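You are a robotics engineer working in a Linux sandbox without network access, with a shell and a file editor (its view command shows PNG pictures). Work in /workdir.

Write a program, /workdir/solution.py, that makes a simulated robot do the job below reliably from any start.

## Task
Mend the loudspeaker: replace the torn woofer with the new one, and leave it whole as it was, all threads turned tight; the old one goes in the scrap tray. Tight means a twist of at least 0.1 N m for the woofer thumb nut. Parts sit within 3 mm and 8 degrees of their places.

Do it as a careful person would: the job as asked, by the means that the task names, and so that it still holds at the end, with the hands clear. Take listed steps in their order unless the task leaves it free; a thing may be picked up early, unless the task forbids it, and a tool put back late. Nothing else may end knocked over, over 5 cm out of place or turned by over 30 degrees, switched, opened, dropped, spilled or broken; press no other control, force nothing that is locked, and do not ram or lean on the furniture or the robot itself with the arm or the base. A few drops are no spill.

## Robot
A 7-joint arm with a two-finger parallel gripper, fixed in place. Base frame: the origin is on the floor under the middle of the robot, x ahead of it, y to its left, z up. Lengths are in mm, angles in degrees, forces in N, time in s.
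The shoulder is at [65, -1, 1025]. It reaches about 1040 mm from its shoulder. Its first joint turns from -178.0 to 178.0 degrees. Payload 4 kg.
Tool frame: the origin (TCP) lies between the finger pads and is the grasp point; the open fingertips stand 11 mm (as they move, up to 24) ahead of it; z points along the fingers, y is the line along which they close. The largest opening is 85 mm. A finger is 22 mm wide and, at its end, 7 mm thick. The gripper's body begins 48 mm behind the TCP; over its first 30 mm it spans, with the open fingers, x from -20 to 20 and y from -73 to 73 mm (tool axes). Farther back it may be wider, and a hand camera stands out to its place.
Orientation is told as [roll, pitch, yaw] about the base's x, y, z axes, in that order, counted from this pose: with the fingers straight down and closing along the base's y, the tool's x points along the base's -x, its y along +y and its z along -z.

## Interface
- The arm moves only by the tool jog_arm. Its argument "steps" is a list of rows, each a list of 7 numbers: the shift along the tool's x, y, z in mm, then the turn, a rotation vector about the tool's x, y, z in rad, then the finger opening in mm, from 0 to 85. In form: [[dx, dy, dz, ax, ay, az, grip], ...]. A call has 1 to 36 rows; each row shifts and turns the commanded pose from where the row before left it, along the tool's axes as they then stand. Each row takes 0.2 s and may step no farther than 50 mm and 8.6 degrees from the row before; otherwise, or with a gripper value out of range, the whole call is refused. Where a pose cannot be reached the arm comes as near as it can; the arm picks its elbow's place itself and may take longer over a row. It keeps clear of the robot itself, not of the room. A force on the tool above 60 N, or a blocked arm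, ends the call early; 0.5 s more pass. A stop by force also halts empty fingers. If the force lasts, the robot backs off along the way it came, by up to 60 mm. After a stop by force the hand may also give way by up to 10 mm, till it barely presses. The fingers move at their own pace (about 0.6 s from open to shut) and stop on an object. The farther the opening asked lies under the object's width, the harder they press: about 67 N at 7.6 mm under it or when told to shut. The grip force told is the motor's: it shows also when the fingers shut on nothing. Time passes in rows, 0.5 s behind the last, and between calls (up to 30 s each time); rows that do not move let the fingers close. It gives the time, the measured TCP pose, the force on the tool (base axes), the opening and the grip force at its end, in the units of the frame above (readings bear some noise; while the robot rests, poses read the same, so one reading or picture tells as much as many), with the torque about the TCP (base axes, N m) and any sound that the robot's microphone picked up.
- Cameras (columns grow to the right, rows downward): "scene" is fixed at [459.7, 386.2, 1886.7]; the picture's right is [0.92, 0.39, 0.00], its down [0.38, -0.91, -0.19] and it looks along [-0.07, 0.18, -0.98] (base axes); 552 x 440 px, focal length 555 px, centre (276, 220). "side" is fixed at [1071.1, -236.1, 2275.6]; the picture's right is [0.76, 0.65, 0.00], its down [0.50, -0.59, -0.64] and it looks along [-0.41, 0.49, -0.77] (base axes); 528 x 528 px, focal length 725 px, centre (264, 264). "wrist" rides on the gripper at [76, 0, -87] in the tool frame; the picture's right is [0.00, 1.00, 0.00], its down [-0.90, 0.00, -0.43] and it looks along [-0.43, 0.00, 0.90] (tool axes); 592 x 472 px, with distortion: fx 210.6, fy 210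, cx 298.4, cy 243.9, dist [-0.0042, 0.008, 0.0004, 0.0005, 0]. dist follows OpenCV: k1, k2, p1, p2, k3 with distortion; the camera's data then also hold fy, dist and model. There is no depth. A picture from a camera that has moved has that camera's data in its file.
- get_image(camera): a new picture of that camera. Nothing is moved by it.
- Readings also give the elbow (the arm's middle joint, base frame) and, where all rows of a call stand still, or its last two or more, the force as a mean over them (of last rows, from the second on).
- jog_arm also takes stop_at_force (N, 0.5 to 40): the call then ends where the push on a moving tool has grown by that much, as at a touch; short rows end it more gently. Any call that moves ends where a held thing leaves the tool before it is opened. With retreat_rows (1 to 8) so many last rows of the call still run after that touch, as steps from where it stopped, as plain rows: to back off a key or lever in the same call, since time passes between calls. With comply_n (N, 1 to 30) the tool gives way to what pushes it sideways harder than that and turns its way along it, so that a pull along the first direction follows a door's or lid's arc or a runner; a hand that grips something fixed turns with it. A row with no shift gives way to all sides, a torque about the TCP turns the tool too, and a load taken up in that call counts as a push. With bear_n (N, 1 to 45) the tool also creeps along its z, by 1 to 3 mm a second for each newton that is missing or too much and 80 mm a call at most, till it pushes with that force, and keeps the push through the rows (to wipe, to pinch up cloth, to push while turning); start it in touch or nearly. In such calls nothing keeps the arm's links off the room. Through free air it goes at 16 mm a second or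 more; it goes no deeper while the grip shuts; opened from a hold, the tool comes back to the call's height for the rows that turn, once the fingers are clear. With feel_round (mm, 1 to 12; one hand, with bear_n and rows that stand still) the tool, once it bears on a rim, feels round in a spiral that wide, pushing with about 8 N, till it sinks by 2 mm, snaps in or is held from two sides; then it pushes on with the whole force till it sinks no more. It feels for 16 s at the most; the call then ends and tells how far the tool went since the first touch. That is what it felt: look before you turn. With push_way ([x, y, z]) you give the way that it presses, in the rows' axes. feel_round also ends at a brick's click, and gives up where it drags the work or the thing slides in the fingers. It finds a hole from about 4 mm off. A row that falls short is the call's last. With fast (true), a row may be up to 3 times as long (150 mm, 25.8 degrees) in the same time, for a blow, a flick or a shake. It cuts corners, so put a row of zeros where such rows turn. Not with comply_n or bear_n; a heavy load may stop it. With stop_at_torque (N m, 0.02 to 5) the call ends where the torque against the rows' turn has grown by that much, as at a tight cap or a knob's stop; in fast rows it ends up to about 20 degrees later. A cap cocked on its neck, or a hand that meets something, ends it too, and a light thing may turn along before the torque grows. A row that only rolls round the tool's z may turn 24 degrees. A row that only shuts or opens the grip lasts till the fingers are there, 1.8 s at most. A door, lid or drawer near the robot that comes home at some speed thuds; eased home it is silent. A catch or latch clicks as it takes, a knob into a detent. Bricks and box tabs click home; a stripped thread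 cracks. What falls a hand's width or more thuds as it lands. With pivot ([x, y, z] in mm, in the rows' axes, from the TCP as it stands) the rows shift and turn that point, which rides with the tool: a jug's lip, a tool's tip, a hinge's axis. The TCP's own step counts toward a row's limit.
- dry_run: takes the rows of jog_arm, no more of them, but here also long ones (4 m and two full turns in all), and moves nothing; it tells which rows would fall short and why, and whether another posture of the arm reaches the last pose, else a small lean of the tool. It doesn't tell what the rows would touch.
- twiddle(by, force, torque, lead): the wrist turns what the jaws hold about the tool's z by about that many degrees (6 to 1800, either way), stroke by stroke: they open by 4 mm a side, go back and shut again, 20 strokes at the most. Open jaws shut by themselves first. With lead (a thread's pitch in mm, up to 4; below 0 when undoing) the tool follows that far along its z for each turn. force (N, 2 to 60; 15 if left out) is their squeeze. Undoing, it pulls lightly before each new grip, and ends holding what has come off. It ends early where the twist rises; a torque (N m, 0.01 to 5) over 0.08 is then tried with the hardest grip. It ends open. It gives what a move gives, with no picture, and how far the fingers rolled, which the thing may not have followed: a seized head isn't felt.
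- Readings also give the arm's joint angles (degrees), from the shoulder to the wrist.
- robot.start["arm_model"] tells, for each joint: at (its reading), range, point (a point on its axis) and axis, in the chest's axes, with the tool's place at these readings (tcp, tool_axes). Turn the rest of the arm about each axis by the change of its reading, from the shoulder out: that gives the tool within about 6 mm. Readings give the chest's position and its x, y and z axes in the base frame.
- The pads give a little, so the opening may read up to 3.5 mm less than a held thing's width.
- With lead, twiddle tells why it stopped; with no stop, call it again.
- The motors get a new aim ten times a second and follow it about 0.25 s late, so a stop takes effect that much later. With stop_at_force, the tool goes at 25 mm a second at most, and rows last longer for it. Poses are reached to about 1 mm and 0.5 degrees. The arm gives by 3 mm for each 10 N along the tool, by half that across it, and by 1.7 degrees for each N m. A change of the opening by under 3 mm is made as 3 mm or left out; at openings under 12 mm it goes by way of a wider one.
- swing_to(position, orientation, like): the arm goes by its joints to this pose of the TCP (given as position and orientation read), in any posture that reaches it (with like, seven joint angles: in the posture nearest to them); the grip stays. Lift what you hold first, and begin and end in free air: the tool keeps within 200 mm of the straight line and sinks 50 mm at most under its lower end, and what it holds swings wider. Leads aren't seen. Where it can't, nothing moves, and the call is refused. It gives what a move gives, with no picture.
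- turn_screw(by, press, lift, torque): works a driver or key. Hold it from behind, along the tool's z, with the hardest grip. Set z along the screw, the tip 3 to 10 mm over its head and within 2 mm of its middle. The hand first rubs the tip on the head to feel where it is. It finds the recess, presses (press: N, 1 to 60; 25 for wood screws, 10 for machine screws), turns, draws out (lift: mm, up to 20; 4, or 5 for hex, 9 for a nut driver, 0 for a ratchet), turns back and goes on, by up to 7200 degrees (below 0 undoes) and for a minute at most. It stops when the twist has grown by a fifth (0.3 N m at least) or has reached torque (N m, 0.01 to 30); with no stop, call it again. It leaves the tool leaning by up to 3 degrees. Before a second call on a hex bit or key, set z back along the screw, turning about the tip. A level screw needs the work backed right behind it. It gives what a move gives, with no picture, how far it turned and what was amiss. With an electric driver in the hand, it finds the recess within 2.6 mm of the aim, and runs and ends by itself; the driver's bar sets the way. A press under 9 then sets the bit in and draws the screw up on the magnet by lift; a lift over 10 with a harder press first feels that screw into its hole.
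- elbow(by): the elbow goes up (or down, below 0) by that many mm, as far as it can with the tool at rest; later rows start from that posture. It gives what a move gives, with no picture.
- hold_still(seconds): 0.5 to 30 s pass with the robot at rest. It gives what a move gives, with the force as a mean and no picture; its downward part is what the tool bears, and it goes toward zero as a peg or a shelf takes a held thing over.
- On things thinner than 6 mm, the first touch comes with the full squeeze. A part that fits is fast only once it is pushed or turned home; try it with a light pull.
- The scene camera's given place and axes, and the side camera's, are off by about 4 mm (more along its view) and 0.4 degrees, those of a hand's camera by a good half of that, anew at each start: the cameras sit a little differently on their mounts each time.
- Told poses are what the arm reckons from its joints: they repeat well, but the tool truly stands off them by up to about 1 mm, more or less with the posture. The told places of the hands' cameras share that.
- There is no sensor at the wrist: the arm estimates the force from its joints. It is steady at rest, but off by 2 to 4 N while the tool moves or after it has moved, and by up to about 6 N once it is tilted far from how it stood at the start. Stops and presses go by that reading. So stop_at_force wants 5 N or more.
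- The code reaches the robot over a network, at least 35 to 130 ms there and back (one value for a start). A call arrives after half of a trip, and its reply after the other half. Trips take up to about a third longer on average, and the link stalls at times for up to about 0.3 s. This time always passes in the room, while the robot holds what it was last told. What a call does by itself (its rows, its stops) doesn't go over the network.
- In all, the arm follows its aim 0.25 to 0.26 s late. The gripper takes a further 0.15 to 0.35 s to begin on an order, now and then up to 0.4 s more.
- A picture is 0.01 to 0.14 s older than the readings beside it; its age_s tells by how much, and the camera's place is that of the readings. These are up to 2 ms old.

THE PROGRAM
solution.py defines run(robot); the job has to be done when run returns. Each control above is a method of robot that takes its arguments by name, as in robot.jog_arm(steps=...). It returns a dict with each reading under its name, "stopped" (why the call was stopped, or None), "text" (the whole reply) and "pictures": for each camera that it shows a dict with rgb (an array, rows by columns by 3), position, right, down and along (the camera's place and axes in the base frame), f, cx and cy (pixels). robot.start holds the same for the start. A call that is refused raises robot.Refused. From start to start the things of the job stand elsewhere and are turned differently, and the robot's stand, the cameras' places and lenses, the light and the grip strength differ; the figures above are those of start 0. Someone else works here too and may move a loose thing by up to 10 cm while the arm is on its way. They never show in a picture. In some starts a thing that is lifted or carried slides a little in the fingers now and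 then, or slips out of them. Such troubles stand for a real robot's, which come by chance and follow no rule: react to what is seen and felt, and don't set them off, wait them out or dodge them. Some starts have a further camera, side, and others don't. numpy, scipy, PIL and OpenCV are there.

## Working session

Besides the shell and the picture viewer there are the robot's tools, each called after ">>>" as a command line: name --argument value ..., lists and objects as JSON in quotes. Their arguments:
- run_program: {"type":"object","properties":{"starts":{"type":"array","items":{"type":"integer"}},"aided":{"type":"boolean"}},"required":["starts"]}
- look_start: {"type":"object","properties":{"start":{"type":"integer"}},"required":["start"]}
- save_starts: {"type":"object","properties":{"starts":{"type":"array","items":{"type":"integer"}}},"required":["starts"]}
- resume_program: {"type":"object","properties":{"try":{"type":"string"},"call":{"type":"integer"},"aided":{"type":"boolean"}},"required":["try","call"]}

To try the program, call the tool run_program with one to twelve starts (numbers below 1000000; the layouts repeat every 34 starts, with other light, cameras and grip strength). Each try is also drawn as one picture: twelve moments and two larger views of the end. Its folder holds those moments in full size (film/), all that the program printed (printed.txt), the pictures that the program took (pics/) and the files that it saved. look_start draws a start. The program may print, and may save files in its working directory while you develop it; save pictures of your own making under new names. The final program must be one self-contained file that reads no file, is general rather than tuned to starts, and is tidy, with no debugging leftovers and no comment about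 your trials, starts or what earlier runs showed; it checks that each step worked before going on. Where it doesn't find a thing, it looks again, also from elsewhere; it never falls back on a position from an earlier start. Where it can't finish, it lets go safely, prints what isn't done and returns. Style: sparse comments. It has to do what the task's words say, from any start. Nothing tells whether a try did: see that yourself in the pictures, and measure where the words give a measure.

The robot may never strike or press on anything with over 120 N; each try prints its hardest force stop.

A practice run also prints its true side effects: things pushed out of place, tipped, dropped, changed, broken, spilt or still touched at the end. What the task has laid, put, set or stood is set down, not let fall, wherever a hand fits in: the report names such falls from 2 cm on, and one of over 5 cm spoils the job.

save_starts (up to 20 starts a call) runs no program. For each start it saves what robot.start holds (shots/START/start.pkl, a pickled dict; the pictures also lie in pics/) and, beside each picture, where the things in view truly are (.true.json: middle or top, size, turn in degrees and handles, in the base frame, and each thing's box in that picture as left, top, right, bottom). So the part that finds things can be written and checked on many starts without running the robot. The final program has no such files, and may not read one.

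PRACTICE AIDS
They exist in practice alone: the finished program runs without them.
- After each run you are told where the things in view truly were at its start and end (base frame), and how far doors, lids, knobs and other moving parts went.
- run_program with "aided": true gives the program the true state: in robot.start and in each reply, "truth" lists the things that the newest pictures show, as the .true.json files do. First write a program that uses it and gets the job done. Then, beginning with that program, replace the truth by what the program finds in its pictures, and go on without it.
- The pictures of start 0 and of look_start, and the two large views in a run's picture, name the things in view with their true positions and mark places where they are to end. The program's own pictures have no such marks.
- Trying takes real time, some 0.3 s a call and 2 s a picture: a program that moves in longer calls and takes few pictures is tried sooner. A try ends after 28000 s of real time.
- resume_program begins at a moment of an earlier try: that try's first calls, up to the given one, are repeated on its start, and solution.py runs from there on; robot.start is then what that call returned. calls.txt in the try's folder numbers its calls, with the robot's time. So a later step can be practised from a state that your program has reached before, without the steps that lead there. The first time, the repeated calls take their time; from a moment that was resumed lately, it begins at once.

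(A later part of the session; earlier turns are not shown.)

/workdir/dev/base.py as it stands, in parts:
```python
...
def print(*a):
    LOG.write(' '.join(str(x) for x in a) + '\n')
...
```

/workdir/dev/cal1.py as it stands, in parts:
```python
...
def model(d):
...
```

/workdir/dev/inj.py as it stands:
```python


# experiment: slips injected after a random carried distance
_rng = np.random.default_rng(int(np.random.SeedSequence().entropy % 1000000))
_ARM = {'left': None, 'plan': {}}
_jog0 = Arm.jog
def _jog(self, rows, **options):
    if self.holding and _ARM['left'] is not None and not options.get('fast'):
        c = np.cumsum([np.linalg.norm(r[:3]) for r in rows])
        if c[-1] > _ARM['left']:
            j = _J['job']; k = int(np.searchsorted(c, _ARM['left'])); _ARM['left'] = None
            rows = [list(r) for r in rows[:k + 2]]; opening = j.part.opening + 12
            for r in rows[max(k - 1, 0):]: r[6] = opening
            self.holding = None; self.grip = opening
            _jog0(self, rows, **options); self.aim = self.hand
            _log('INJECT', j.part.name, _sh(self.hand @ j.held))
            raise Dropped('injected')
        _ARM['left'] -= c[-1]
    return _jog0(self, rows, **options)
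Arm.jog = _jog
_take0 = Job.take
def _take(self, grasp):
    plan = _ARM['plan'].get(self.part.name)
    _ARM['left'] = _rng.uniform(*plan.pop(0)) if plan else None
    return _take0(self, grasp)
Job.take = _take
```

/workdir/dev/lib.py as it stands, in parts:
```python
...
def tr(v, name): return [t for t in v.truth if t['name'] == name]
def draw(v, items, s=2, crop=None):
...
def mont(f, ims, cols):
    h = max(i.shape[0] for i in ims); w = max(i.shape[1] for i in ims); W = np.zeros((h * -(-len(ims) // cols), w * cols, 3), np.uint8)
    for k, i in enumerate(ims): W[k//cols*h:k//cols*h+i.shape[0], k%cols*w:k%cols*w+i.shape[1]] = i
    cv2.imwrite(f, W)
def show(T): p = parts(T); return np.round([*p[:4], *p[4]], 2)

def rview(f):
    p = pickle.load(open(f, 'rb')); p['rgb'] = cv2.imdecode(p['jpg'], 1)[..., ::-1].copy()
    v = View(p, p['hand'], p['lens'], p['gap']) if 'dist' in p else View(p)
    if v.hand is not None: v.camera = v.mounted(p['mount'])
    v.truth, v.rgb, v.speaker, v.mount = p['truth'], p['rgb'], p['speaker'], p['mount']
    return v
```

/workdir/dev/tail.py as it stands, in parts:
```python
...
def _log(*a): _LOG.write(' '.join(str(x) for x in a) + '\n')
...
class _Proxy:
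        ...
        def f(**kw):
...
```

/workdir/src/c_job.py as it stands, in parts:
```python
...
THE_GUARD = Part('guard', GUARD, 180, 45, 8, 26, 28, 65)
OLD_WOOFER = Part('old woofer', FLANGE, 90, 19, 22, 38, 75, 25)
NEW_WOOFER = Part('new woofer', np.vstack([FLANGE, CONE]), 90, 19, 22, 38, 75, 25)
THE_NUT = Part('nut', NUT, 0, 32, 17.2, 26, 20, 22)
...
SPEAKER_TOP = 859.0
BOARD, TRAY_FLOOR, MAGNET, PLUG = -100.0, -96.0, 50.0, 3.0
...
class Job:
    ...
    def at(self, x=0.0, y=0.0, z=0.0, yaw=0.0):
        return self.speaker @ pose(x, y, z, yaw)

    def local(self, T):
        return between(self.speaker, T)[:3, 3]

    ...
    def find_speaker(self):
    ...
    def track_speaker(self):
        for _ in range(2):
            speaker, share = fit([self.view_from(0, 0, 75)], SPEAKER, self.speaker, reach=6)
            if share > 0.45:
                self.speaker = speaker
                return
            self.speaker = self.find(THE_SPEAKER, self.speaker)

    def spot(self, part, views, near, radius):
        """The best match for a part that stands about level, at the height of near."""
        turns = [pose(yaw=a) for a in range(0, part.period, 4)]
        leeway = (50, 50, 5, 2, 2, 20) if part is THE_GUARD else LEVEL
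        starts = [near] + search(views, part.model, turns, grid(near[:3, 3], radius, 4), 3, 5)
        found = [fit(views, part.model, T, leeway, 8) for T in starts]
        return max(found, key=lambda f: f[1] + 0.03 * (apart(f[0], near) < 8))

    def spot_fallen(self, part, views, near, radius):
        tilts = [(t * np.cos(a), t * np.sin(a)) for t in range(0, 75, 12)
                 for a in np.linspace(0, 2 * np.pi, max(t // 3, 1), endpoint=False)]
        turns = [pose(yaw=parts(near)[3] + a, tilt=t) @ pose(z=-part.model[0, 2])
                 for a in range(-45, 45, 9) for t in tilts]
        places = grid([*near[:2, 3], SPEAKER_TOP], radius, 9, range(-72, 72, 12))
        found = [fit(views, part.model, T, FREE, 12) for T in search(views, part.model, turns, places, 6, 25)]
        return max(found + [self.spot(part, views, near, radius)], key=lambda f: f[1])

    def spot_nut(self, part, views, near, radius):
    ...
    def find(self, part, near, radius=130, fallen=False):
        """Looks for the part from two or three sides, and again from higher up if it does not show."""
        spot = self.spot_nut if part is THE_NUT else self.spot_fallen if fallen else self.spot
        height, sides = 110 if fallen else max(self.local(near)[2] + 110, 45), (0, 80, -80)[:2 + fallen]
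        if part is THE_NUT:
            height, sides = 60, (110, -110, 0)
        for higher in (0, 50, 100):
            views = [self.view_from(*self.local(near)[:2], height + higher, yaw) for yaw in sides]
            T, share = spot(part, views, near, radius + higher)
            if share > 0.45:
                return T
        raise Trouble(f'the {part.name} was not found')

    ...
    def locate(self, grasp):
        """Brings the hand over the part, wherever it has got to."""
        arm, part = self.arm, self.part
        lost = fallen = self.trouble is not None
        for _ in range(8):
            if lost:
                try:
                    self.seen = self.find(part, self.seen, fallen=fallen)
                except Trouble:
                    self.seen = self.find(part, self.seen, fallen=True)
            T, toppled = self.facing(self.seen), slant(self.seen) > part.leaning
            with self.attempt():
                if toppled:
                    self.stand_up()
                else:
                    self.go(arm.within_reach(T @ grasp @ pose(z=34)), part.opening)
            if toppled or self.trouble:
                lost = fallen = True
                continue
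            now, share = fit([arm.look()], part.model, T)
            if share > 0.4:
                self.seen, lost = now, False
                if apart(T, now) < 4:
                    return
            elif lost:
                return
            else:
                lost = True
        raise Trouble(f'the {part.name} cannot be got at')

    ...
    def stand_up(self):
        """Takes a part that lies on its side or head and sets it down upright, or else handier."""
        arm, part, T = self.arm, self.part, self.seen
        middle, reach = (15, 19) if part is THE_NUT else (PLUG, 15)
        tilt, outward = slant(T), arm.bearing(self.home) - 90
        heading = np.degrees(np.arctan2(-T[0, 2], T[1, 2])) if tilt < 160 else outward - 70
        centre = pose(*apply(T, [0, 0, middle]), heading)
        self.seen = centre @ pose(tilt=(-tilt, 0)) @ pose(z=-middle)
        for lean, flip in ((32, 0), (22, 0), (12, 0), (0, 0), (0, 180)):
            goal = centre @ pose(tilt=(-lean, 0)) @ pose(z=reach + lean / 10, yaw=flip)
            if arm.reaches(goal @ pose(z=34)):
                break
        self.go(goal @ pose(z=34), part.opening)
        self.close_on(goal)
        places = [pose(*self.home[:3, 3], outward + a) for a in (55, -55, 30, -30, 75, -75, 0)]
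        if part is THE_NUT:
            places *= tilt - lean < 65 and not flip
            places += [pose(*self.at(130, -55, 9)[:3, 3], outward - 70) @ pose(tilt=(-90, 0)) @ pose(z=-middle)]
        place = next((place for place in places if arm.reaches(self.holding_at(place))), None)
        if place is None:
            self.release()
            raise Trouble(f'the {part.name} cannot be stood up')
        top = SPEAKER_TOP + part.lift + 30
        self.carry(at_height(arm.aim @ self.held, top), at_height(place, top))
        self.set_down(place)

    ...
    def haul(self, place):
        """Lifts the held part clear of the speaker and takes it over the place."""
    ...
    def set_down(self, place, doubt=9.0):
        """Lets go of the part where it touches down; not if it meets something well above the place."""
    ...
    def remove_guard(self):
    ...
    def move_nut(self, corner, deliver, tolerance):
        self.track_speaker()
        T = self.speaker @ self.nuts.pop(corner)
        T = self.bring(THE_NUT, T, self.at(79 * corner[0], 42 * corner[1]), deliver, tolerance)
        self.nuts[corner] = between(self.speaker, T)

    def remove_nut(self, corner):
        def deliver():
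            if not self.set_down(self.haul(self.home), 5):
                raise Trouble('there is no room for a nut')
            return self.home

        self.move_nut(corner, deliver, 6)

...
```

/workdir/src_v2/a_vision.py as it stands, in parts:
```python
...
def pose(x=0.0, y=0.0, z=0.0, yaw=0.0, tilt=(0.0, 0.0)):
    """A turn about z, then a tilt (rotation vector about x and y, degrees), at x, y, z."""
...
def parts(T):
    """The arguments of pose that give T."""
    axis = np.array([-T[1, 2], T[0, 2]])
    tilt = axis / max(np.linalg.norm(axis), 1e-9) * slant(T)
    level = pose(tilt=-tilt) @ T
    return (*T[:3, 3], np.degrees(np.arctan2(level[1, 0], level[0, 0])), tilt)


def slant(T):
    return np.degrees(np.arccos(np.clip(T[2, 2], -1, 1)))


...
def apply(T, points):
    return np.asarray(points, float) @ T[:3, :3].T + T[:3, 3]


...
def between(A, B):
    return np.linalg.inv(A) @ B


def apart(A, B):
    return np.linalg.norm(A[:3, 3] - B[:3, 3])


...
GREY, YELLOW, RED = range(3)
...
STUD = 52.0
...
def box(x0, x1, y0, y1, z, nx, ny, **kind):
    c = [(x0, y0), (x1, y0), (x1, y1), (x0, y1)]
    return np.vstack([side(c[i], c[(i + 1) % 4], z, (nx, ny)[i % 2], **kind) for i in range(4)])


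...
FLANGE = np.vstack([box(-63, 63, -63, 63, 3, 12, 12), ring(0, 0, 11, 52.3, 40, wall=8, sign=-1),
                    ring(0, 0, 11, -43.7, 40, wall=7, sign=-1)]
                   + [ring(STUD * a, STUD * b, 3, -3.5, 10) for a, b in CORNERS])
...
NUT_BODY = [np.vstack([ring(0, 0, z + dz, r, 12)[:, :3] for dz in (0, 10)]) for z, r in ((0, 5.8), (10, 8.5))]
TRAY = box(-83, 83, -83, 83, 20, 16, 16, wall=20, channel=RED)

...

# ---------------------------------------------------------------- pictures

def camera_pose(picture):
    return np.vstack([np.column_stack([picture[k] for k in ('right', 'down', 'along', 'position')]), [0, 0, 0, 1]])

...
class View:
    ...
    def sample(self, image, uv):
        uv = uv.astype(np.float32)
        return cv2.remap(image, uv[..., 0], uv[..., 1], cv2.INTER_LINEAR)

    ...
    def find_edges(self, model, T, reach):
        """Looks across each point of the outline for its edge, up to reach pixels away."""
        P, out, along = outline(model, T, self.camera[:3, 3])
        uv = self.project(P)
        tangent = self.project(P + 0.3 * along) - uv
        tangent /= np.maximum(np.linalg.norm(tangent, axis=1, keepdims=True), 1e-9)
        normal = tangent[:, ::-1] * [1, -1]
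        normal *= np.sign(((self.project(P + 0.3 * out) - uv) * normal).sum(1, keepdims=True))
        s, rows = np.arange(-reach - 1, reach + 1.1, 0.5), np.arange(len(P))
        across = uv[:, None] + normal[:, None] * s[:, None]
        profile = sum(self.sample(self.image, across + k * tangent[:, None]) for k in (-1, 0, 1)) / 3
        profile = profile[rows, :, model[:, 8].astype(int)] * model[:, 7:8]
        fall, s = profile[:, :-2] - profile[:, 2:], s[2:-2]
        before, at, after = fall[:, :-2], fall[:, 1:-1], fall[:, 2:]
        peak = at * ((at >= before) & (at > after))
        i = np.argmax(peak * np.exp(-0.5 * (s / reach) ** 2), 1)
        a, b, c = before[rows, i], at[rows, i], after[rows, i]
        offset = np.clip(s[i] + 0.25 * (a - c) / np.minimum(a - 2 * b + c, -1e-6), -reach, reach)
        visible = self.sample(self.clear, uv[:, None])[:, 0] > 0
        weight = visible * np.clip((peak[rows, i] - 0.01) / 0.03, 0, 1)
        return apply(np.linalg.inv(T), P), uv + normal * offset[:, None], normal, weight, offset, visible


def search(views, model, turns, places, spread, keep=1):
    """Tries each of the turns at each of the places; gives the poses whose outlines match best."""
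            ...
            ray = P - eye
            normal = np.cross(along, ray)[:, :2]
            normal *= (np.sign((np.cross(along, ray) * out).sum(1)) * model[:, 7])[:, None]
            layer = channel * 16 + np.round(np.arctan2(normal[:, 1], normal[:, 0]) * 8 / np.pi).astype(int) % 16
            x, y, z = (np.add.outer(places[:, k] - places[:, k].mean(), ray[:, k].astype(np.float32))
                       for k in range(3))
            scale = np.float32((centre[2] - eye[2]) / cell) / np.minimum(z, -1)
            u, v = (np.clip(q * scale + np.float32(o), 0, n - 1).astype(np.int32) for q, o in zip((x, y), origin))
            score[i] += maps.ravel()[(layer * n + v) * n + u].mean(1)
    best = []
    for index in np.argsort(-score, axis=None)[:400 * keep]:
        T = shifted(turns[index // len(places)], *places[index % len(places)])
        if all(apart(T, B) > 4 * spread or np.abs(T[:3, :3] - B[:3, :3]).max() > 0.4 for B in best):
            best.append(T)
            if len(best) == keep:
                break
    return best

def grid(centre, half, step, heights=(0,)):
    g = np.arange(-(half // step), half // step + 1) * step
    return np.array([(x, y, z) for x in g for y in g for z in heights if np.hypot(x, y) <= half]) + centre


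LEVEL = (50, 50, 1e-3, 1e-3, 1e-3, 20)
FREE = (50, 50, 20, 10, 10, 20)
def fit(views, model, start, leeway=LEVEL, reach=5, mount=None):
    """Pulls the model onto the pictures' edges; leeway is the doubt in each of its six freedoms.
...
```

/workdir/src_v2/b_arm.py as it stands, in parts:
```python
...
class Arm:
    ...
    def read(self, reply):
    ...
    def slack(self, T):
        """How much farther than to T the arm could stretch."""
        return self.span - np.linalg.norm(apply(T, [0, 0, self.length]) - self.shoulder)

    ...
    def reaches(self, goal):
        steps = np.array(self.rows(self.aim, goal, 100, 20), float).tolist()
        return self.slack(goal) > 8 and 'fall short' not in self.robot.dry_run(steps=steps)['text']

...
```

```bash
cd /workdir && grep -h "= spot_fallen" runs/020_start7/log.txt | head -2 | cut -c1-200; grep -h "= spot tray" runs/016_*/log.txt | sed 's/.*) //; s/\].*//' | tr '\n' ' '; echo; grep -h "= spot guard" runs/016_*/log.txt | sed 's/.*) //; s/\].*//' | tr '\n' ' '; echo; grep -h "= spot new" runs/016_*/log.txt | sed 's/.*) //; s/\].*//' | tr '\n' ' '; echo; grep -h "= track_speaker" -B1 runs/016_*/log.txt | grep -o "q0.[0-9]*" | sort | awk 'NR==1{print "min track",$0} {a[NR]=$0} END{print "median",a[int(NR/2)]}'; grep -n "def " dev/lib.py; nproc; sed -n '/^def rview/,/^def [a-z]*(/p' dev/lib.py | head -20
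```

```text
   = spot_fallen old woofer [v v v] (277.8 13.6 74.9 y-0.2 t-0.1,0.3) 130 -> [(327.3 -44.4 -78.2 y31.6 t75.7,-0.9) 0.30]  
   = spot_fallen old woofer [v v v] (277.8 13.6 74.9 y-0.2 t-0.1,0.3) 180 -> [(327.9 -43.1 -54.3 y6.0 t74.9,-1.3) 0.45]  
0.47 0.59 0.66 0.49 0.73 0.68 0.86 0.47 0.61 0.48 0.48 0.50 0.50 0.45 0.58 0.40 0.58 0.46 0.46 0.48 0.63 0.50 0.59 0.49 0.49 0.48 
0.63 0.15 0.60 0.68 0.76 0.67 0.73 0.59 0.58 0.59 0.17 0.60 0.65 0.57 
0.69 0.73 0.65 0.70 0.80 0.75 0.72 0.76 0.75 0.71 0.70 0.69 0.69 0.49 0.59 0.60 0.59 0.65 0.71 0.49 0.61 0.74 0.70 0.55 0.55 
min track q0.67
median q0.79
5:def wview(f, gap=85, mount=None):
10:def tr(v, name): return [t for t in v.truth if t['name'] == name]
11:def draw(v, items, s=2, crop=None):
21:def mont(f, ims, cols):
25:def show(T): p = parts(T); return np.round([*p[:4], *p[4]], 2)
27:def rview(f):
2
def rview(f):
    p = pickle.load(open(f, 'rb')); p['rgb'] = cv2.imdecode(p['jpg'], 1)[..., ::-1].copy()
    v = View(p, p['hand'], p['lens'], p['gap']) if 'dist' in p else View(p)
    if v.hand is not None: v.camera = v.mounted(p['mount'])
    v.truth, v.rgb, v.speaker, v.mount = p['truth'], p['rgb'], p['speaker'], p['mount']
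    return v
```

```bash
cd /workdir && cat dev/lib.py | sed -n 1,26p; for s in 3 4 6 11 14 15 17 18 26 28 29 30; do echo -n "$s: "; grep -E "PIC|= spot tray" runs/016_start$s/log.txt | grep -B2 "spot tray" | sed 's/ PIC wrist//; s/.*-> \[//; s/\].*//' | tr '\n' ' ' | tr -s ' '; echo; done; grep -h "= spot guard" -A0 runs/016_*/log.txt | grep -E " 0\.1[0-9]\]" -c; grep -l -E "= spot guard.* 0\.1[0-9]\]" runs/016_*/log.txt
```

```text
import sys, json, glob, pickle, time
import numpy as np, cv2
np.set_printoptions(suppress=True, precision=2, linewidth=170)
exec(open('/workdir/src/a_vision.py').read())
def wview(f, gap=85, mount=None):
    p = pickle.load(open(f, 'rb')); T = np.eye(4); T[:3,:3] = p['R']; T[:3,3] = p['tcp']
    H = T @ np.array([[0,1,0,0],[1,0,0,0],[0,0,-1,0],[0,0,0,1.]]); v = View(p, H, between(H, camera_pose(p)), gap); v.truth = p.get('truth'); v.rgb = p['rgb']
    if mount is not None: v.camera = v.mounted(mount)
    return v
def tr(v, name): return [t for t in v.truth if t['name'] == name]
def draw(v, items, s=2, crop=None):
    im = np.clip(v.image[..., 0:1] + 0 * v.image, 0, 1)
    L, Y, R = cv2.split(v.image); b = L - 2 * Y / 3; rg = b + Y; im = np.dstack([b, rg - R / 2, rg + R / 2])
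    im = (255 * np.clip(im, 0, 1) ** 1.3).astype(np.uint8); im[v.clear == 0, 0] = np.maximum(im[v.clear == 0, 0], 110)
    im = cv2.resize(im, None, fx=s, fy=s, interpolation=cv2.INTER_CUBIC)
    for (m, T), col in zip(items, [(0,255,0),(0,0,255),(255,255,0),(255,0,255)]*5):
        for p in v.project(outline(m, T, v.camera[:3,3])[0]):
            if np.abs(p).max() < 3000: cv2.circle(im, tuple(int(c) for c in (p + .5) * s), 1, col, -1)
    if crop: im = im[crop[1]*s:crop[3]*s, crop[0]*s:crop[2]*s]
    return im
def mont(f, ims, cols):
    h = max(i.shape[0] for i in ims); w = max(i.shape[1] for i in ims); W = np.zeros((h * -(-len(ims) // cols), w * cols, 3), np.uint8)
    for k, i in enumerate(ims): W[k//cols*h:k//cols*h+i.shape[0], k%cols*w:k%cols*w+i.shape[1]] = i
    cv2.imwrite(f, W)
def show(T): p = parts(T); return np.round([*p[:4], *p[4]], 2)

3:  #232 #235 (302.2 17.9 -96.0 y-0.1 t-0.0,-0.0) 0.46 -- #256 #259 (301.9 15.7 -96.0 y89.4 t-0.0,-0.0) 0.48 
4:  #224 #227 (304.3 15.9 -96.0 y90.0 t-0.0,-0.0) 0.59 -- #248 #251 (303.3 13.5 -96.0 y-0.2 t-0.0,-0.0) 0.49 
6:  #234 #237 (301.2 12.8 -96.0 y89.8 t-0.0,0.0) 0.49 -- #258 #261 (301.9 18.3 -96.0 y89.8 t-0.0,0.0) 0.48 
11:  #232 #235 (304.9 17.0 -96.0 y90.1 t-0.0,-0.0) 0.47 -- #256 #259 (305.4 15.5 -96.0 y89.2 t-0.0,-0.0) 0.59 
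14:  #231 #236 (305.1 17.4 -96.0 y90.1 t-0.0,-0.0) 0.66 -- #257 #260 (301.6 17.5 -96.0 y89.9 t-0.0,-0.0) 0.49 
15:  #236 #241 (301.5 14.8 -96.0 y89.9 t-0.0,-0.0) 0.73 -- #262 #267 (305.4 14.9 -96.0 y89.9 t-0.0,-0.0) 0.68 
17:  #240 #245 (305.3 12.3 -96.0 y89.8 t-0.0,-0.0) 0.86 -- #268 #273 (301.9 15.6 -96.0 y89.8 t-0.0,-0.0) 0.47 
18:  #235 #240 (304.6 12.4 -96.0 y89.3 t0.0,-0.0) 0.61 -- #261 #266 (301.3 16.7 -96.0 y89.8 t0.0,-0.0) 0.48 
26:  #230 #235 (301.4 16.6 -96.0 y89.8 t-0.0,-0.0) 0.48 -- #256 #261 (301.8 13.9 -96.0 y89.6 t-0.0,-0.0) 0.50 
28:  #231 #234 (304.9 18.1 -96.0 y90.0 t-0.0,0.0) 0.50 -- #256 #259 (301.5 17.8 -96.0 y0.0 t-0.0,0.0) 0.45 #263 #266 (300.9 16.3 -96.0 y89.9 t-0.0,0.0) 0.58 
29:  #231 #234 (303.0 15.7 -96.0 y89.8 t-0.0,0.0) 0.40 #238 #241 (303.2 16.4 -96.0 y-0.4 t-0.0,0.0) 0.58 -- #261 #264 (302.5 14.9 -96.0 y0.0 t-0.0,0.0) 0.46 
30:  #233 #236 (301.8 15.3 -96.0 y89.9 t-0.0,0.0) 0.63 -- #258 #261 (302.1 18.4 -96.0 y90.3 t-0.0,0.0) 0.50 
2
runs/016_start11/log.txt
runs/016_start3/log.txt
```

```bash
cd /workdir && cat > dev/t_tray.py <<'EOF'
exec(open('/workdir/dev/lib.py').read())
ims=[]
for s,ns in ((29,(231,234)),(28,(256,259))):
    vs=[rview(f'runs/016_start{s}/v{n}.pkl') for n in ns]; sp=vs[0].speaker
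    T=sp@pose(305,15,-96)
    for v in vs: ims.append(draw(v,[(TRAY,T)],1)); 
    for v in vs: ims.append(cv2.cvtColor(np.clip(128+v.image[...,2]*500,0,255).astype(np.uint8),cv2.COLOR_GRAY2BGR))
mont('/tmp/a.png',[cv2.resize(i,None,fx=.8,fy=.8) for i in ims],4)
EOF
python3 dev/t_tray.py
```

```text
(no output)
```

View /tmp/a.png

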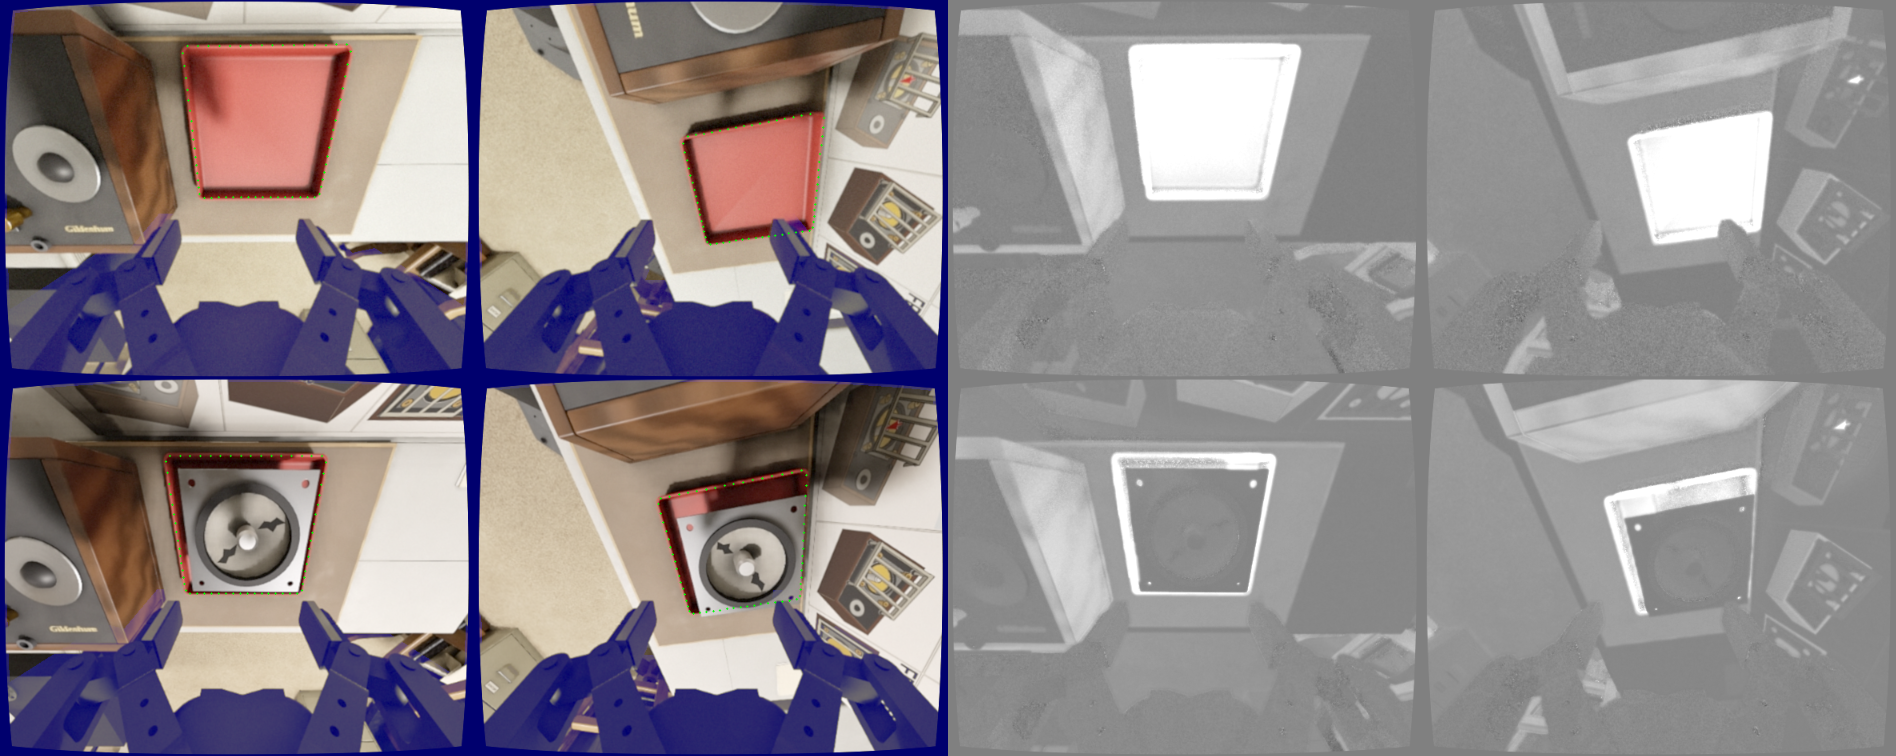

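```bash
cd /workdir && cat > dev/t_tray.py <<'EOF'
exec(open('/workdir/dev/lib.py').read())
D=[(29,(231,234)),(28,(256,259)),(3,(232,235)),(3,(256,259)),(26,(230,235)),(17,(240,245)),(17,(268,273)),(11,(232,235)),(15,(262,267))]
V=[[rview(f'runs/016_start{s}/v{n}.pkl') for n in ns] for s,ns in D]
for h in (83,84,85,86,87):
  for z,w in ((20,20),(20,0),(22,0),(18,0),(22,22)):
    M=box(-h,h,-h,h,z,16,16,wall=w,channel=RED)
    r=[fit(vs,M,vs[0].speaker@pose(305,15,-96),LEVEL,8) for vs in V]
    if np.mean([q for _,q in r])>.7: print(h,z,w,np.array([q for _,q in r]),np.mean([between(vs[0].speaker,T)[:2,3] for vs,(T,_) in zip(V,r)],0))
EOF
python3 dev/t_tray.py; grep -E "= spot guard" runs/016_start{3,11}/log.txt | cut -c1-190
```

```text
84 20 20 [0.76 0.71 0.75 0.71 0.89 0.78 0.63 0.81 0.72] [303.08  15.77]
84 20 0 [0.69 0.71 0.75 0.71 0.89 0.78 0.63 0.73 0.72] [303.02  15.76]
84 22 0 [0.74 0.73 0.85 0.68 0.89 0.9  0.67 0.72 0.76] [303.    15.48]
84 22 22 [0.7  0.73 0.85 0.68 0.89 0.9  0.67 0.79 0.76] [303.01  15.48]
85 20 20 [0.63 0.66 0.88 0.67 0.85 0.92 0.57 0.87 0.8 ] [303.65  15.14]
85 20 0 [0.74 0.66 0.88 0.67 0.85 0.92 0.57 0.85 0.8 ] [303.51  15.17]
85 22 0 [0.72 0.78 0.66 0.73 0.71 0.62 0.81 0.57 0.77] [304.    14.56]
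85 18 0 [0.75 0.66 0.86 0.7  0.84 0.93 0.7  0.91 0.65] [303.58  15.56]
85 22 22 [0.68 0.78 0.66 0.73 0.71 0.62 0.81 0.59 0.77] [304.11  14.57]
86 20 20 [0.7  0.77 0.68 0.79 0.7  0.69 0.84 0.71 0.89] [304.56  14.25]
86 20 0 [0.75 0.77 0.68 0.79 0.7  0.69 0.84 0.69 0.89] [304.53  14.25]
runs/016_start3/log.txt:   = spot guard [v v] (-389.9 -53.1 -104.5 y-0.2 t-0.0,-0.0) 130 -> [(-389.0 -55.1 -100.5 y179.7 t-4.1,-3.0) 0.59]  
runs/016_start3/log.txt:   = spot guard [v v v] (-181.8 -26.5 27.2 y-0.2 t-1.5,-1.1) 130 -> [(-182.2 16.5 26.3 y-0.5 t0.4,-1.5) 0.17]  
runs/016_start11/log.txt:   = spot guard [v v] (-443.1 -55.1 -104.5 y-0.2 t-0.0,-0.0) 130 -> [(-441.7 -55.5 -105.6 y-0.2 t-0.2,-3.2) 0.63]  
runs/016_start11/log.txt:   = spot guard [v v v] (-376.7 -47.5 28.6 y-0.2 t-0.5,-2.7) 130 -> [(-363.9 -12.7 28.6 y-179.4 t0.4,-1.0) 0.15]  
```

```bash
cd /workdir && sed -i 's/TRAY = box(-83, 83, -83, 83, 20/TRAY = box(-85, 85, -85, 85, 20/' src/a_vision.py && cat > dev/t_fall.py <<'EOF'
exec(open('/workdir/dev/lib.py').read())
exec(open('/workdir/src/b_arm.py').read()); exec(open('/workdir/src/c_job.py').read())
import re
def cases(pattern):
    for d in sorted(glob.glob(pattern)):
        pics = []
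        for l in open(d + '/log.txt'):
            m = re.match(r'\s+#(\d+) PIC', l)
            if m: pics.append(int(m.group(1)))
            m = re.match(r'\s+= spot_fallen (.*) \[v v v\] \((\S+) (\S+) (\S+) y(\S+) t(\S+),(\S+)\) (\d+) -> .*\) (\S+)\]', l)
            if m: yield d, pics[-3:], m.group(1), [float(x) for x in m.groups()[1:]]
P = {'guard': (THE_GUARD, 'speaker guard', 19), 'old woofer': (OLD_WOOFER, 'torn woofer', -19), 'new woofer': (NEW_WOOFER, 'new woofer', -19)}
seen = set()
for d, pics, name, a in cases(sys.argv[1]):
    part, tn, cz = P[name]
    vs = [rview(f'{d}/v{n}.pkl') for n in pics]; t = [x for v in vs for x in tr(v, tn)][-1]
    key = (d, name, tuple(np.round(np.array(t['centre']) / 8)), a[6])
    if key in seen or t['tilt'] < float(sys.argv[2]): continue
    seen.add(key)
    j = Job.__new__(Job); j.speaker = vs[0].speaker; j.part = part
    t0 = time.time(); T, q = j.spot_fallen(part, vs, j.speaker @ pose(*a[:4], a[4:6]), a[6])
    e = np.linalg.norm(apply(T, [0, 0, cz]) - t['centre'])
    print(d[5:], pics[-1], name, 'r%d' % a[6], 'tilt %d/%d' % (slant(T), t['tilt']), 'err %.0f' % e, 'q %.2f (was %.2f)' % (q, a[7]), '%.0fs' % (time.time() - t0), 'WRONG' * bool(e > 8))
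EOF
python3 dev/t_fall.py 'runs/020_*' 38
```

```text
020_start10 339 new woofer r130 tilt 38/39 err 1 q 0.66 (was 0.66) 17s 
020_start16 261 old woofer r130 tilt 56/56 err 3 q 0.35 (was 0.34) 23s 
020_start16 271 old woofer r180 tilt 73/56 err 95 q 0.34 (was 0.34) 46s WRONG
020_start16 281 old woofer r230 tilt 55/56 err 3 q 0.58 (was 0.58) 83s 
020_start5 436 new woofer r130 tilt 39/40 err 1 q 0.59 (was 0.59) 16s 
020_start7 260 old woofer r130 tilt 75/56 err 80 q 0.30 (was 0.30) 23s WRONG
020_start7 270 old woofer r180 tilt 74/56 err 73 q 0.46 (was 0.45) 47s WRONG
020_start7 280 old woofer r230 tilt 76/56 err 81 q 0.47 (was 0.46) 87s WRONG
020_start8 261 old woofer r130 tilt 70/70 err 1 q 0.57 (was 0.57) 22s 
```

```bash
cd /workdir && cat > dev/t_x.py <<'EOF'
exec(open('/workdir/dev/lib.py').read())
import re
ims=[]
for s,last,p in ((7,260,(378.9,39.9,-43.9,178,(1.7,56.2))),(16,261,(297.4,-35.5,-45.4,-.4,(55,-.4)))):
    ns=[int(m) for m in re.findall(r'#(\d+) PIC',open(f'runs/020_start{s}/log.txt').read()) if int(m)<=last][-3:]
    vs=[rview(f'runs/020_start{s}/v{n}.pkl') for n in ns]; sp=vs[0].speaker; T=sp@pose(*p)
    T,q=fit(vs,FLANGE,T,FREE,12); print(show(between(sp,T)),q,[round(fit([v],FLANGE,T,(1e-3,)*6,2)[1],2) for v in vs])
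    for v in vs: ims.append(draw(v,[(FLANGE,T)],2,(150,20,450,330)))
mont('/tmp/a.png',[cv2.resize(i,None,fx=.8,fy=.8) for i in ims],3)
EOF
python3 dev/t_x.py
```

```text
[378.46  39.81 -43.57 178.21   1.64  56.57] 0.44440685209649694 [np.float64(0.39), np.float64(0.45), np.float64(0.48)]
[297.46 -36.73 -45.53   0.14  53.95  -0.09] 0.47503471455324897 [np.float64(0.44), np.float64(0.53), np.float64(0.46)]
```

View /tmp/a.png

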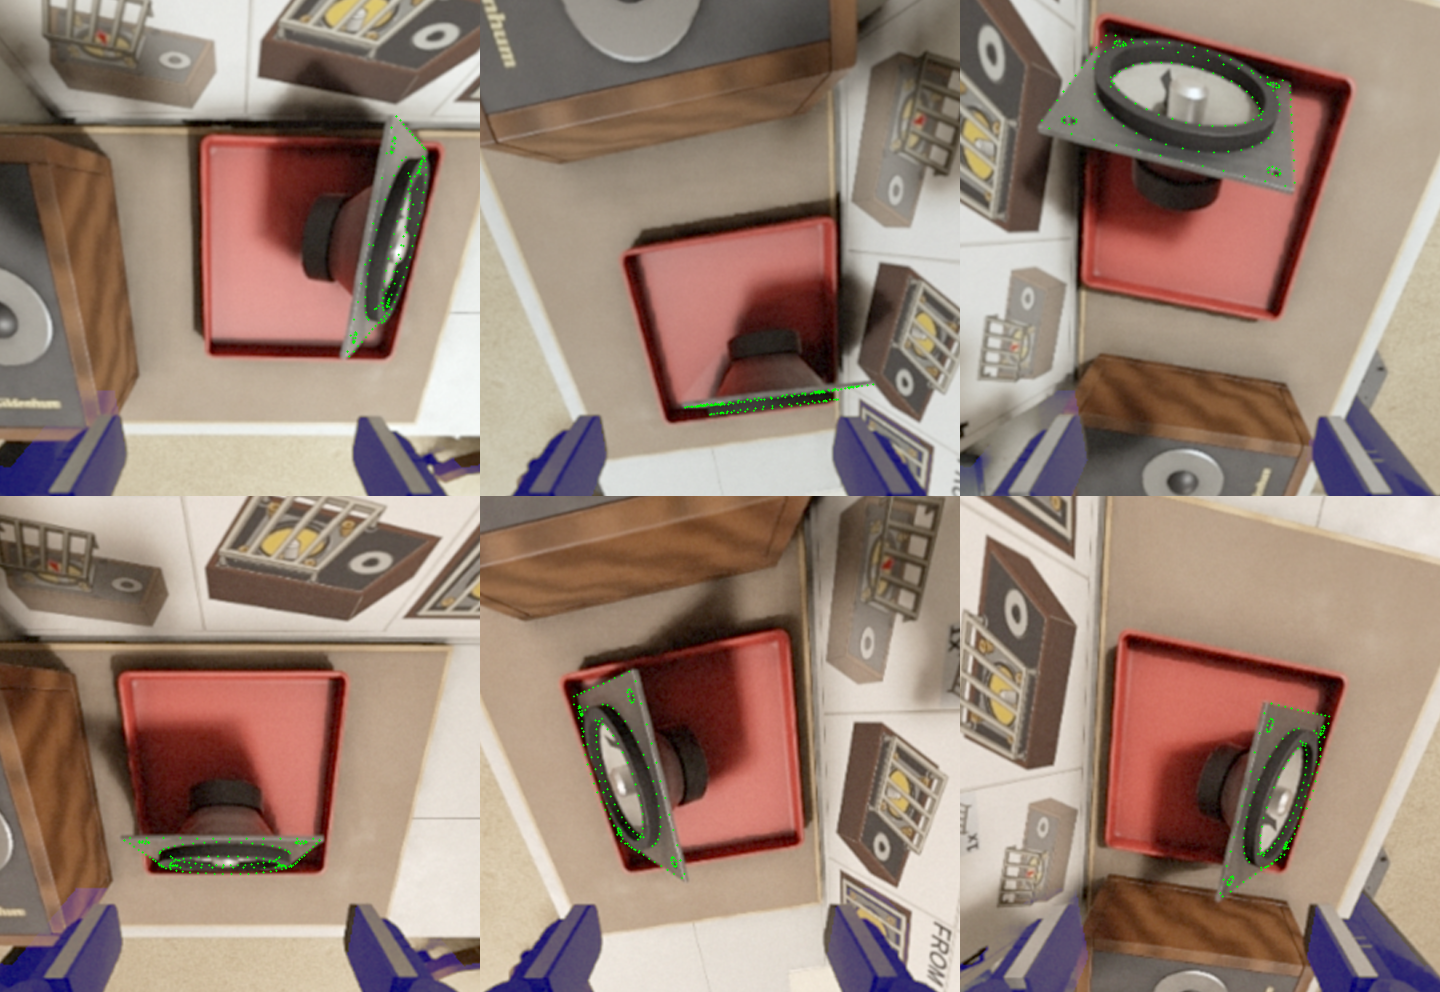

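```bash
cd /workdir && python3 - <<'EOF'
def sub(path, a, b):
    s = open(path).read(); assert s.count(a) == 1, (path, a, s.count(a)); open(path, 'w').write(s.replace(a, b))
A, B, C = 'src/a_vision.py', 'src/b_arm.py', 'src/c_job.py'
sub(A, '''

# ---------------------------------------------------------------- pictures
''', '''

def face_on(axis, sight):
    """1 where a flat part shows its face along these lines of sight, down to 0 where it is seen edge-on."""
    return np.clip(4 * (sight @ axis) / np.linalg.norm(sight, axis=-1) - 0.6, 0, 1)


# ---------------------------------------------------------------- pictures
''')
sub(A, '''        visible = self.sample(self.clear, uv[:, None])[:, 0] > 0
''', '''        visible = self.sample(self.clear, uv[:, None])[:, 0] * face_on(T[:3, 2], self.camera[:3, 3] - P)
''')
sub(A, '''            score[i] += maps.ravel()[(layer * n + v) * n + u].mean(1)
''', '''            match = maps.ravel()[(layer * n + v) * n + u].mean(1)
            score[i] += (match - 0.2) * face_on(turn[:3, 2], eye - places)
''')
sub(C, '''        return max(found + [self.spot(part, views, near, radius)], key=lambda f: f[1])
''', '''        found = [f for f in found if apply(f[0], part.model[:, :3])[:, 2].min() > SPEAKER_TOP + BOARD - 15]
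        return max(found + [self.spot(part, views, near, radius)], key=lambda f: f[1])
''')
EOF
python3 dev/t_fall.py 'runs/020_*' 38
```

```text
020_start10 339 new woofer r130 tilt 38/39 err 1 q 0.66 (was 0.66) 20s 
020_start16 261 old woofer r130 tilt 74/56 err 162 q 0.25 (was 0.34) 23s WRONG
020_start16 271 old woofer r180 tilt 54/56 err 4 q 0.53 (was 0.34) 48s 
020_start16 281 old woofer r230 tilt 55/56 err 3 q 0.59 (was 0.58) 91s 
020_start5 436 new woofer r130 tilt 39/40 err 1 q 0.58 (was 0.59) 17s 
020_start7 260 old woofer r130 tilt 76/56 err 172 q 0.22 (was 0.30) 24s WRONG
020_start7 270 old woofer r180 tilt 73/56 err 136 q 0.21 (was 0.45) 52s WRONG
020_start7 280 old woofer r230 tilt 54/56 err 4 q 0.47 (was 0.46) 91s 
020_start8 261 old woofer r130 tilt 68/70 err 3 q 0.45 (was 0.57) 26s 
```

```bash
cd /workdir && python3 - <<'EOF'
def sub(path, a, b):
    s = open(path).read(); assert s.count(a) == 1, (path, a, s.count(a)); open(path, 'w').write(s.replace(a, b))
A, B, C = 'src/a_vision.py', 'src/b_arm.py', 'src/c_job.py'
sub(C, '''        turns = [pose(yaw=parts(near)[3] + a, tilt=t) @ pose(z=-part.model[0, 2])
                 for a in range(-45, 45, 9) for t in tilts]
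        places = grid([*near[:2, 3], SPEAKER_TOP], radius, 9, range(-72, 72, 12))
        found = [fit(views, part.model, T, FREE, 12) for T in search(views, part.model, turns, places, 6, 25)]
''', '''        leaning = [pose(yaw=parts(near)[3] + a, tilt=t) @ pose(z=-part.model[0, 2])
                   for a in range(-45, 45, 9) for t in tilts]
        on_side = [pose(yaw=a) @ pose(tilt=(56, 0)) for a in range(0, 360, 6)]
        centre = [*near[:2, 3], SPEAKER_TOP]
        starts = search(views, part.model, leaning, grid(centre, radius, 9, range(-72, 72, 12)), 6, 25)
        if part is not THE_GUARD:
            starts += search(views, part.model, on_side, grid(centre, radius, 5, (BOARD + 52, 51)), 4, 5)
        found = [fit(views, part.model, T, FREE, 10) for T in starts]
''')
sub(C, '''        height, sides = 110 if fallen else max(self.local(near)[2] + 110, 45), (0, 80, -80)[:2 + fallen]
        if part is THE_NUT:
            height, sides = 60, (110, -110, 0)
''', '''        height = 60 if part is THE_NUT else 110 if fallen else max(self.local(near)[2] + 110, 45)
        sides = (110, -110, 0) if fallen or part is THE_NUT else (0, 80)
''')
sub(C, '''            if share > 0.45:
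                return T
        raise''', '''            if share > 0.4:
                return T
        raise''')
EOF
python3 dev/t_fall.py 'runs/020_*' 20 > /tmp/f1.txt & python3 dev/t_fall.py 'runs/01[56]_*' 0 > /tmp/f2.txt; wait; cat /tmp/f1.txt /tmp/f2.txt
```

```text
020_start0 322 new woofer r130 tilt 30/31 err 1 q 0.68 (was 0.68) 21s 
020_start0 369 new woofer r130 tilt 34/35 err 1 q 0.66 (was 0.67) 19s 
020_start1 258 old woofer r130 tilt 31/31 err 1 q 0.55 (was 0.52) 27s 
020_start10 339 new woofer r130 tilt 38/39 err 1 q 0.66 (was 0.66) 20s 
020_start16 261 old woofer r130 tilt 73/56 err 154 q 0.26 (was 0.34) 26s WRONG
020_start16 271 old woofer r180 tilt 54/56 err 3 q 0.54 (was 0.34) 51s 
020_start16 281 old woofer r230 tilt 55/56 err 3 q 0.59 (was 0.58) 93s 
020_start2 257 old woofer r130 tilt 31/31 err 1 q 0.72 (was 0.72) 26s 
020_start5 320 old woofer r130 tilt 30/31 err 1 q 0.65 (was 0.64) 25s 
020_start5 436 new woofer r130 tilt 39/40 err 1 q 0.58 (was 0.59) 17s 
020_start7 260 old woofer r130 tilt 72/56 err 157 q 0.22 (was 0.30) 26s WRONG
020_start7 270 old woofer r180 tilt 58/56 err 117 q 0.26 (was 0.45) 53s WRONG
020_start7 280 old woofer r230 tilt 54/56 err 4 q 0.47 (was 0.46) 92s 
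020_start7 429 new woofer r130 tilt 26/27 err 1 q 0.63 (was 0.63) 18s 
020_start8 261 old woofer r130 tilt 64/70 err 8 q 0.28 (was 0.57) 24s 
020_start8 352 new woofer r130 tilt 33/34 err 1 q 0.77 (was 0.77) 18s 
020_start8 399 new woofer r130 tilt 22/22 err 1 q 0.77 (was 0.77) 17s 
015_start11 45 guard r130 tilt 19/20 err 1 q 0.80 (was 0.80) 19s 
015_start11 64 guard r130 tilt 19/20 err 1 q 0.80 (was 0.80) 19s 
015_start13 45 guard r130 tilt 3/4 err 0 q 0.79 (was 0.79) 18s 
015_start20 47 guard r130 tilt 19/20 err 1 q 0.79 (was 0.79) 19s 
015_start20 86 guard r130 tilt 20/20 err 1 q 0.79 (was 0.79) 19s 
015_start21 48 guard r130 tilt 16/16 err 1 q 0.76 (was 0.76) 17s 
015_start3 46 guard r130 tilt 46/46 err 1 q 0.83 (was 0.83) 19s 
015_start5 45 guard r130 tilt 3/4 err 1 q 0.77 (was 0.77) 19s 
016_start11 567 guard r130 tilt 2/3 err 2 q 0.73 (was 0.73) 17s 
016_start3 573 guard r130 tilt 0/0 err 1 q 0.85 (was 0.85) 17s 
```

```bash
cd /workdir && cat > dev/t_x.py <<'EOF'
exec(open('/workdir/dev/lib.py').read())
import re
for s,last,p,near in ((7,260,(378.9,39.9,-43.9,178,(1.7,56.2)),(278,14)),(16,261,(297.4,-35.5,-45.4,-.4,(55,-.4)),(305,27)),(8,261,(237.4,14.3,-36.9,10.7,(-13,69)),(250,11))):
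    ns=[int(m) for m in re.findall(r'#(\d+) PIC',open(f'runs/020_start{s}/log.txt').read()) if int(m)<=last][-3:]
    vs=[rview(f'runs/020_start{s}/v{n}.pkl') for n in ns]; sp=vs[0].speaker; T=sp@pose(*p)
    on_side = [pose(yaw=a) @ pose(tilt=(56, 0)) for a in range(0, 360, 6)]
    st=search(vs,FLANGE,on_side,grid((sp@pose(*near))[:3,3],130,5,(-48,51)),4,5)
    print(s,'true',show(between(sp,T)), [round(fit(vs,FLANGE,T,FREE,r)[1],2) for r in (3,5,10)])
    for S in st[:4]: print('   ',show(between(sp,S)),[ '%.2f/%.0f'%(q,apart(F,T)) for r in (4,10) for F,q in [fit(vs,FLANGE,S,FREE,r)]])
EOF
python3 dev/t_x.py
```

```text
7 true [378.9  39.9 -43.9 178.    1.7  56.2] [np.float64(0.31), np.float64(0.31), np.float64(0.31)]
    [210.81  52.87 -48.    87.02   2.91  55.92] ['0.17/168', '0.17/168']
    [277.95 141.28 -48.    -8.98  55.31  -8.74] ['0.18/143', '0.16/144']
    [299.17 141.29 -48.    -8.98  55.31  -8.74] ['0.15/128', '0.17/128']
    [256.74 141.27 -48.    -8.98  55.31  -8.74] ['0.14/156', '0.16/157']
16 true [297.4 -35.5 -45.4  -0.4  55.   -0.4] [np.float64(0.46), np.float64(0.48), np.float64(0.48)]
    [351.11 143.61 -48.     2.93  55.93   2.86] ['0.20/184', '0.25/185']
    [333.43 140.1  -48.     2.93  55.93   2.86] ['0.21/181', '0.19/179']
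    [269.8  147.25 -48.    -9.07  55.3   -8.83] ['0.15/182', '0.18/182']
    [315.75 136.59 -48.    -3.07  55.92  -3.  ] ['0.19/171', '0.20/170']
8 true [237.4  14.3 -36.9  10.7 -13.   69. ] [np.float64(0.62), np.float64(0.61), np.float64(0.62)]
    [232.34  14.62 -48.    92.72  -2.66  55.94] ['0.19/10', '0.28/6']
    [211.23  35.94 -48.   110.72 -19.82  52.38] ['0.19/34', '0.20/35']
    [207.78  53.63 -48.   116.72 -25.18  50.02] ['0.19/51', '0.17/50']
    [214.68  18.24 -48.    98.72  -8.49  55.35] ['0.14/26', '0.16/26']
```

```bash
cd /workdir && cat > dev/t_x.py <<'EOF'
exec(open('/workdir/dev/lib.py').read())
import re
for s,last,p,near in ((7,270,(378.9,39.9,-43.9,178,(1.7,56.2)),(278,14)),(7,280,(378.9,39.9,-43.9,178,(1.7,56.2)),(278,14)),(7,309,(378.9,39.9,-43.9,178,(1.7,56.2)),(330,-58)),(16,271,(297.4,-35.5,-45.4,-.4,(55,-.4)),(305,27))):
    ns=[int(m) for m in re.findall(r'#(\d+) PIC',open(f'runs/020_start{s}/log.txt').read()) if int(m)<=last][-3:]
    vs=[rview(f'runs/020_start{s}/v{n}.pkl') for n in ns]; sp=vs[0].speaker; T=sp@pose(*p)
    on_side = [pose(yaw=a) @ pose(tilt=(56, 0)) for a in range(0, 360, 6)]
    print(s,last,'true', [round(fit(vs,FLANGE,T,FREE,r)[1],2) for r in (5,)], [round(fit([v],FLANGE,T,(1e-3,)*6,2)[1],2) for v in vs],[round(float(face_on(T[:3,2],v.camera[:3,3]-T[:3,3])),2) for v in vs])
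    for spread,step in ((4,5),(6,7),(3,4)):
      for zs in ((-48,),(-44,)):
        st=search(vs,FLANGE,on_side,grid((sp@pose(*near))[:3,3],150,step,zs),spread,20)
        print('  ',spread,zs,[i for i,S in enumerate(st) if apart(S,T)<12 and S[:3,2]@T[:3,2]>.97])
EOF
python3 dev/t_x.py
```

```text
7 270 true [np.float64(0.44)] [np.float64(0.36), np.float64(0.0), np.float64(0.53)] [0.4, 0.0, 1.0]
   4 (-48,) [9]
   4 (-44,) [9]
   6 (-48,) []
   6 (-44,) []
   3 (-48,) [5]
   3 (-44,) [5]
7 280 true [np.float64(0.5)] [np.float64(0.5), np.float64(0.03), np.float64(0.52)] [0.58, 0.06, 1.0]
   4 (-48,) [1]
   4 (-44,) [1]
   6 (-48,) [8]
   6 (-44,) [8]
   3 (-48,) [1]
   3 (-44,) [1]
7 309 true [np.float64(0.54)] [np.float64(0.55), np.float64(0.34), np.float64(0.55)] [1.0, 0.4, 1.0]
   4 (-48,) [0]
   4 (-44,) [0]
   6 (-48,) [0]
   6 (-44,) [0]
   3 (-48,) [0]
   3 (-44,) [0]
16 271 true [np.float64(0.54)] [np.float64(0.3), np.float64(0.6), np.float64(0.49)] [0.35, 0.83, 0.84]
   4 (-48,) [1]
   4 (-44,) [0]
   6 (-48,) [0]
   6 (-44,) [0]
   3 (-48,) [0]
   3 (-44,) [0]
```

```bash
cd /workdir && python3 - <<'EOF'
def sub(path, a, b):
    s = open(path).read(); assert s.count(a) == 1, (path, a, s.count(a)); open(path, 'w').write(s.replace(a, b))
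A, B, C = 'src/a_vision.py', 'src/b_arm.py', 'src/c_job.py'
sub(C, "grid(centre, radius, 5, (BOARD + 52, 51)), 4, 5)", "grid(centre, radius, 4, (BOARD + 54, 52)), 3, 12)")
sub(C, "60 if part is THE_NUT else 110 if fallen", "60 if part is THE_NUT else 160 if fallen")
sub(C, "T, share = spot(part, views, near, radius + higher)", "T, share = spot(part, views, near, radius + higher / 2)")
sub(C, '''            if arm.reaches(goal @ pose(z=34)):
                break
''', '''            at_home = pose(*self.home[:3, 3], outward) @ between(self.seen, goal)
            if arm.slack(at_home) > 20 and arm.reaches(goal @ pose(z=34)):
                break
''')
EOF
cat > dev/x3.py <<'EOF'
def _run0(robot):
    job = Job(robot); job.find_speaker(); job.remove_guard()
    cs = [(-1, int(_rng.choice([-1, 1]))), (1, int(_rng.choice([-1, 1])))]
    _rng.shuffle(cs); res = []
    for c in cs:
        c = tuple(c); job.remove_nut(c)
        for i in range(5):
            _ARM['plan'] = {'nut': [(24, 58)]}
            def deliver():
                job.haul(job.at(STUD * c[0], STUD * c[1]))
                job.set_down(job.haul(job.home), 5); return job.home
            _log('> trial', c, i)
            try: job.move_nut(c, deliver, 6); res.append('ok')
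            except Trouble as e:
                res.append('FAILED %s' % e); break
        if job.arm.holding: break
    print(res)
EOF
dev/build.sh dev/inj.py dev/x3.py && python3 dev/mock.py; grep -c INJECT /tmp/mock/log.txt
```

```text
1136 solution.py
Traceback (most recent call last):
  File "<string>", line 1092, in run
  File "<string>", line 1132, in _run0
  File "<string>", line 920, in move_nut
  File "<string>", line 1071, in g
  File "<string>", line 842, in bring
  File "<string>", line 1071, in g
  File "<string>", line 667, in locate
  File "<string>", line 1071, in g
  File "<string>", line 730, in stand_up
TypeError: can't multiply sequence by non-int of type 'numpy.bool'

1
```

```bash
cd /workdir && python3 - <<'EOF'
def sub(path, a, b):
    s = open(path).read(); assert s.count(a) == 1, (path, a, s.count(a)); open(path, 'w').write(s.replace(a, b))
A, B, C = 'src/a_vision.py', 'src/b_arm.py', 'src/c_job.py'
sub(C, '''            places *= tilt - lean < 65 and not flip
            places += [pose(*self.at(130, -55, 9)[:3, 3], outward - 70) @ pose(tilt=(-90, 0)) @ pose(z=-middle)]
''', '''            lying = pose(*self.at(130, -55, 9)[:3, 3], outward - 70) @ pose(tilt=(-90, 0)) @ pose(z=-middle)
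            places = [lying] if flip or tilt - lean > 65 else places + [lying]
''')
EOF
dev/build.sh dev/inj.py dev/x3.py && python3 dev/mock.py; grep -c INJECT /tmp/mock/log.txt
```

```text
1136 solution.py
['ok', 'ok', 'ok', 'ok', 'ok', 'ok', 'ok', 'ok', 'ok', 'ok']
10
```

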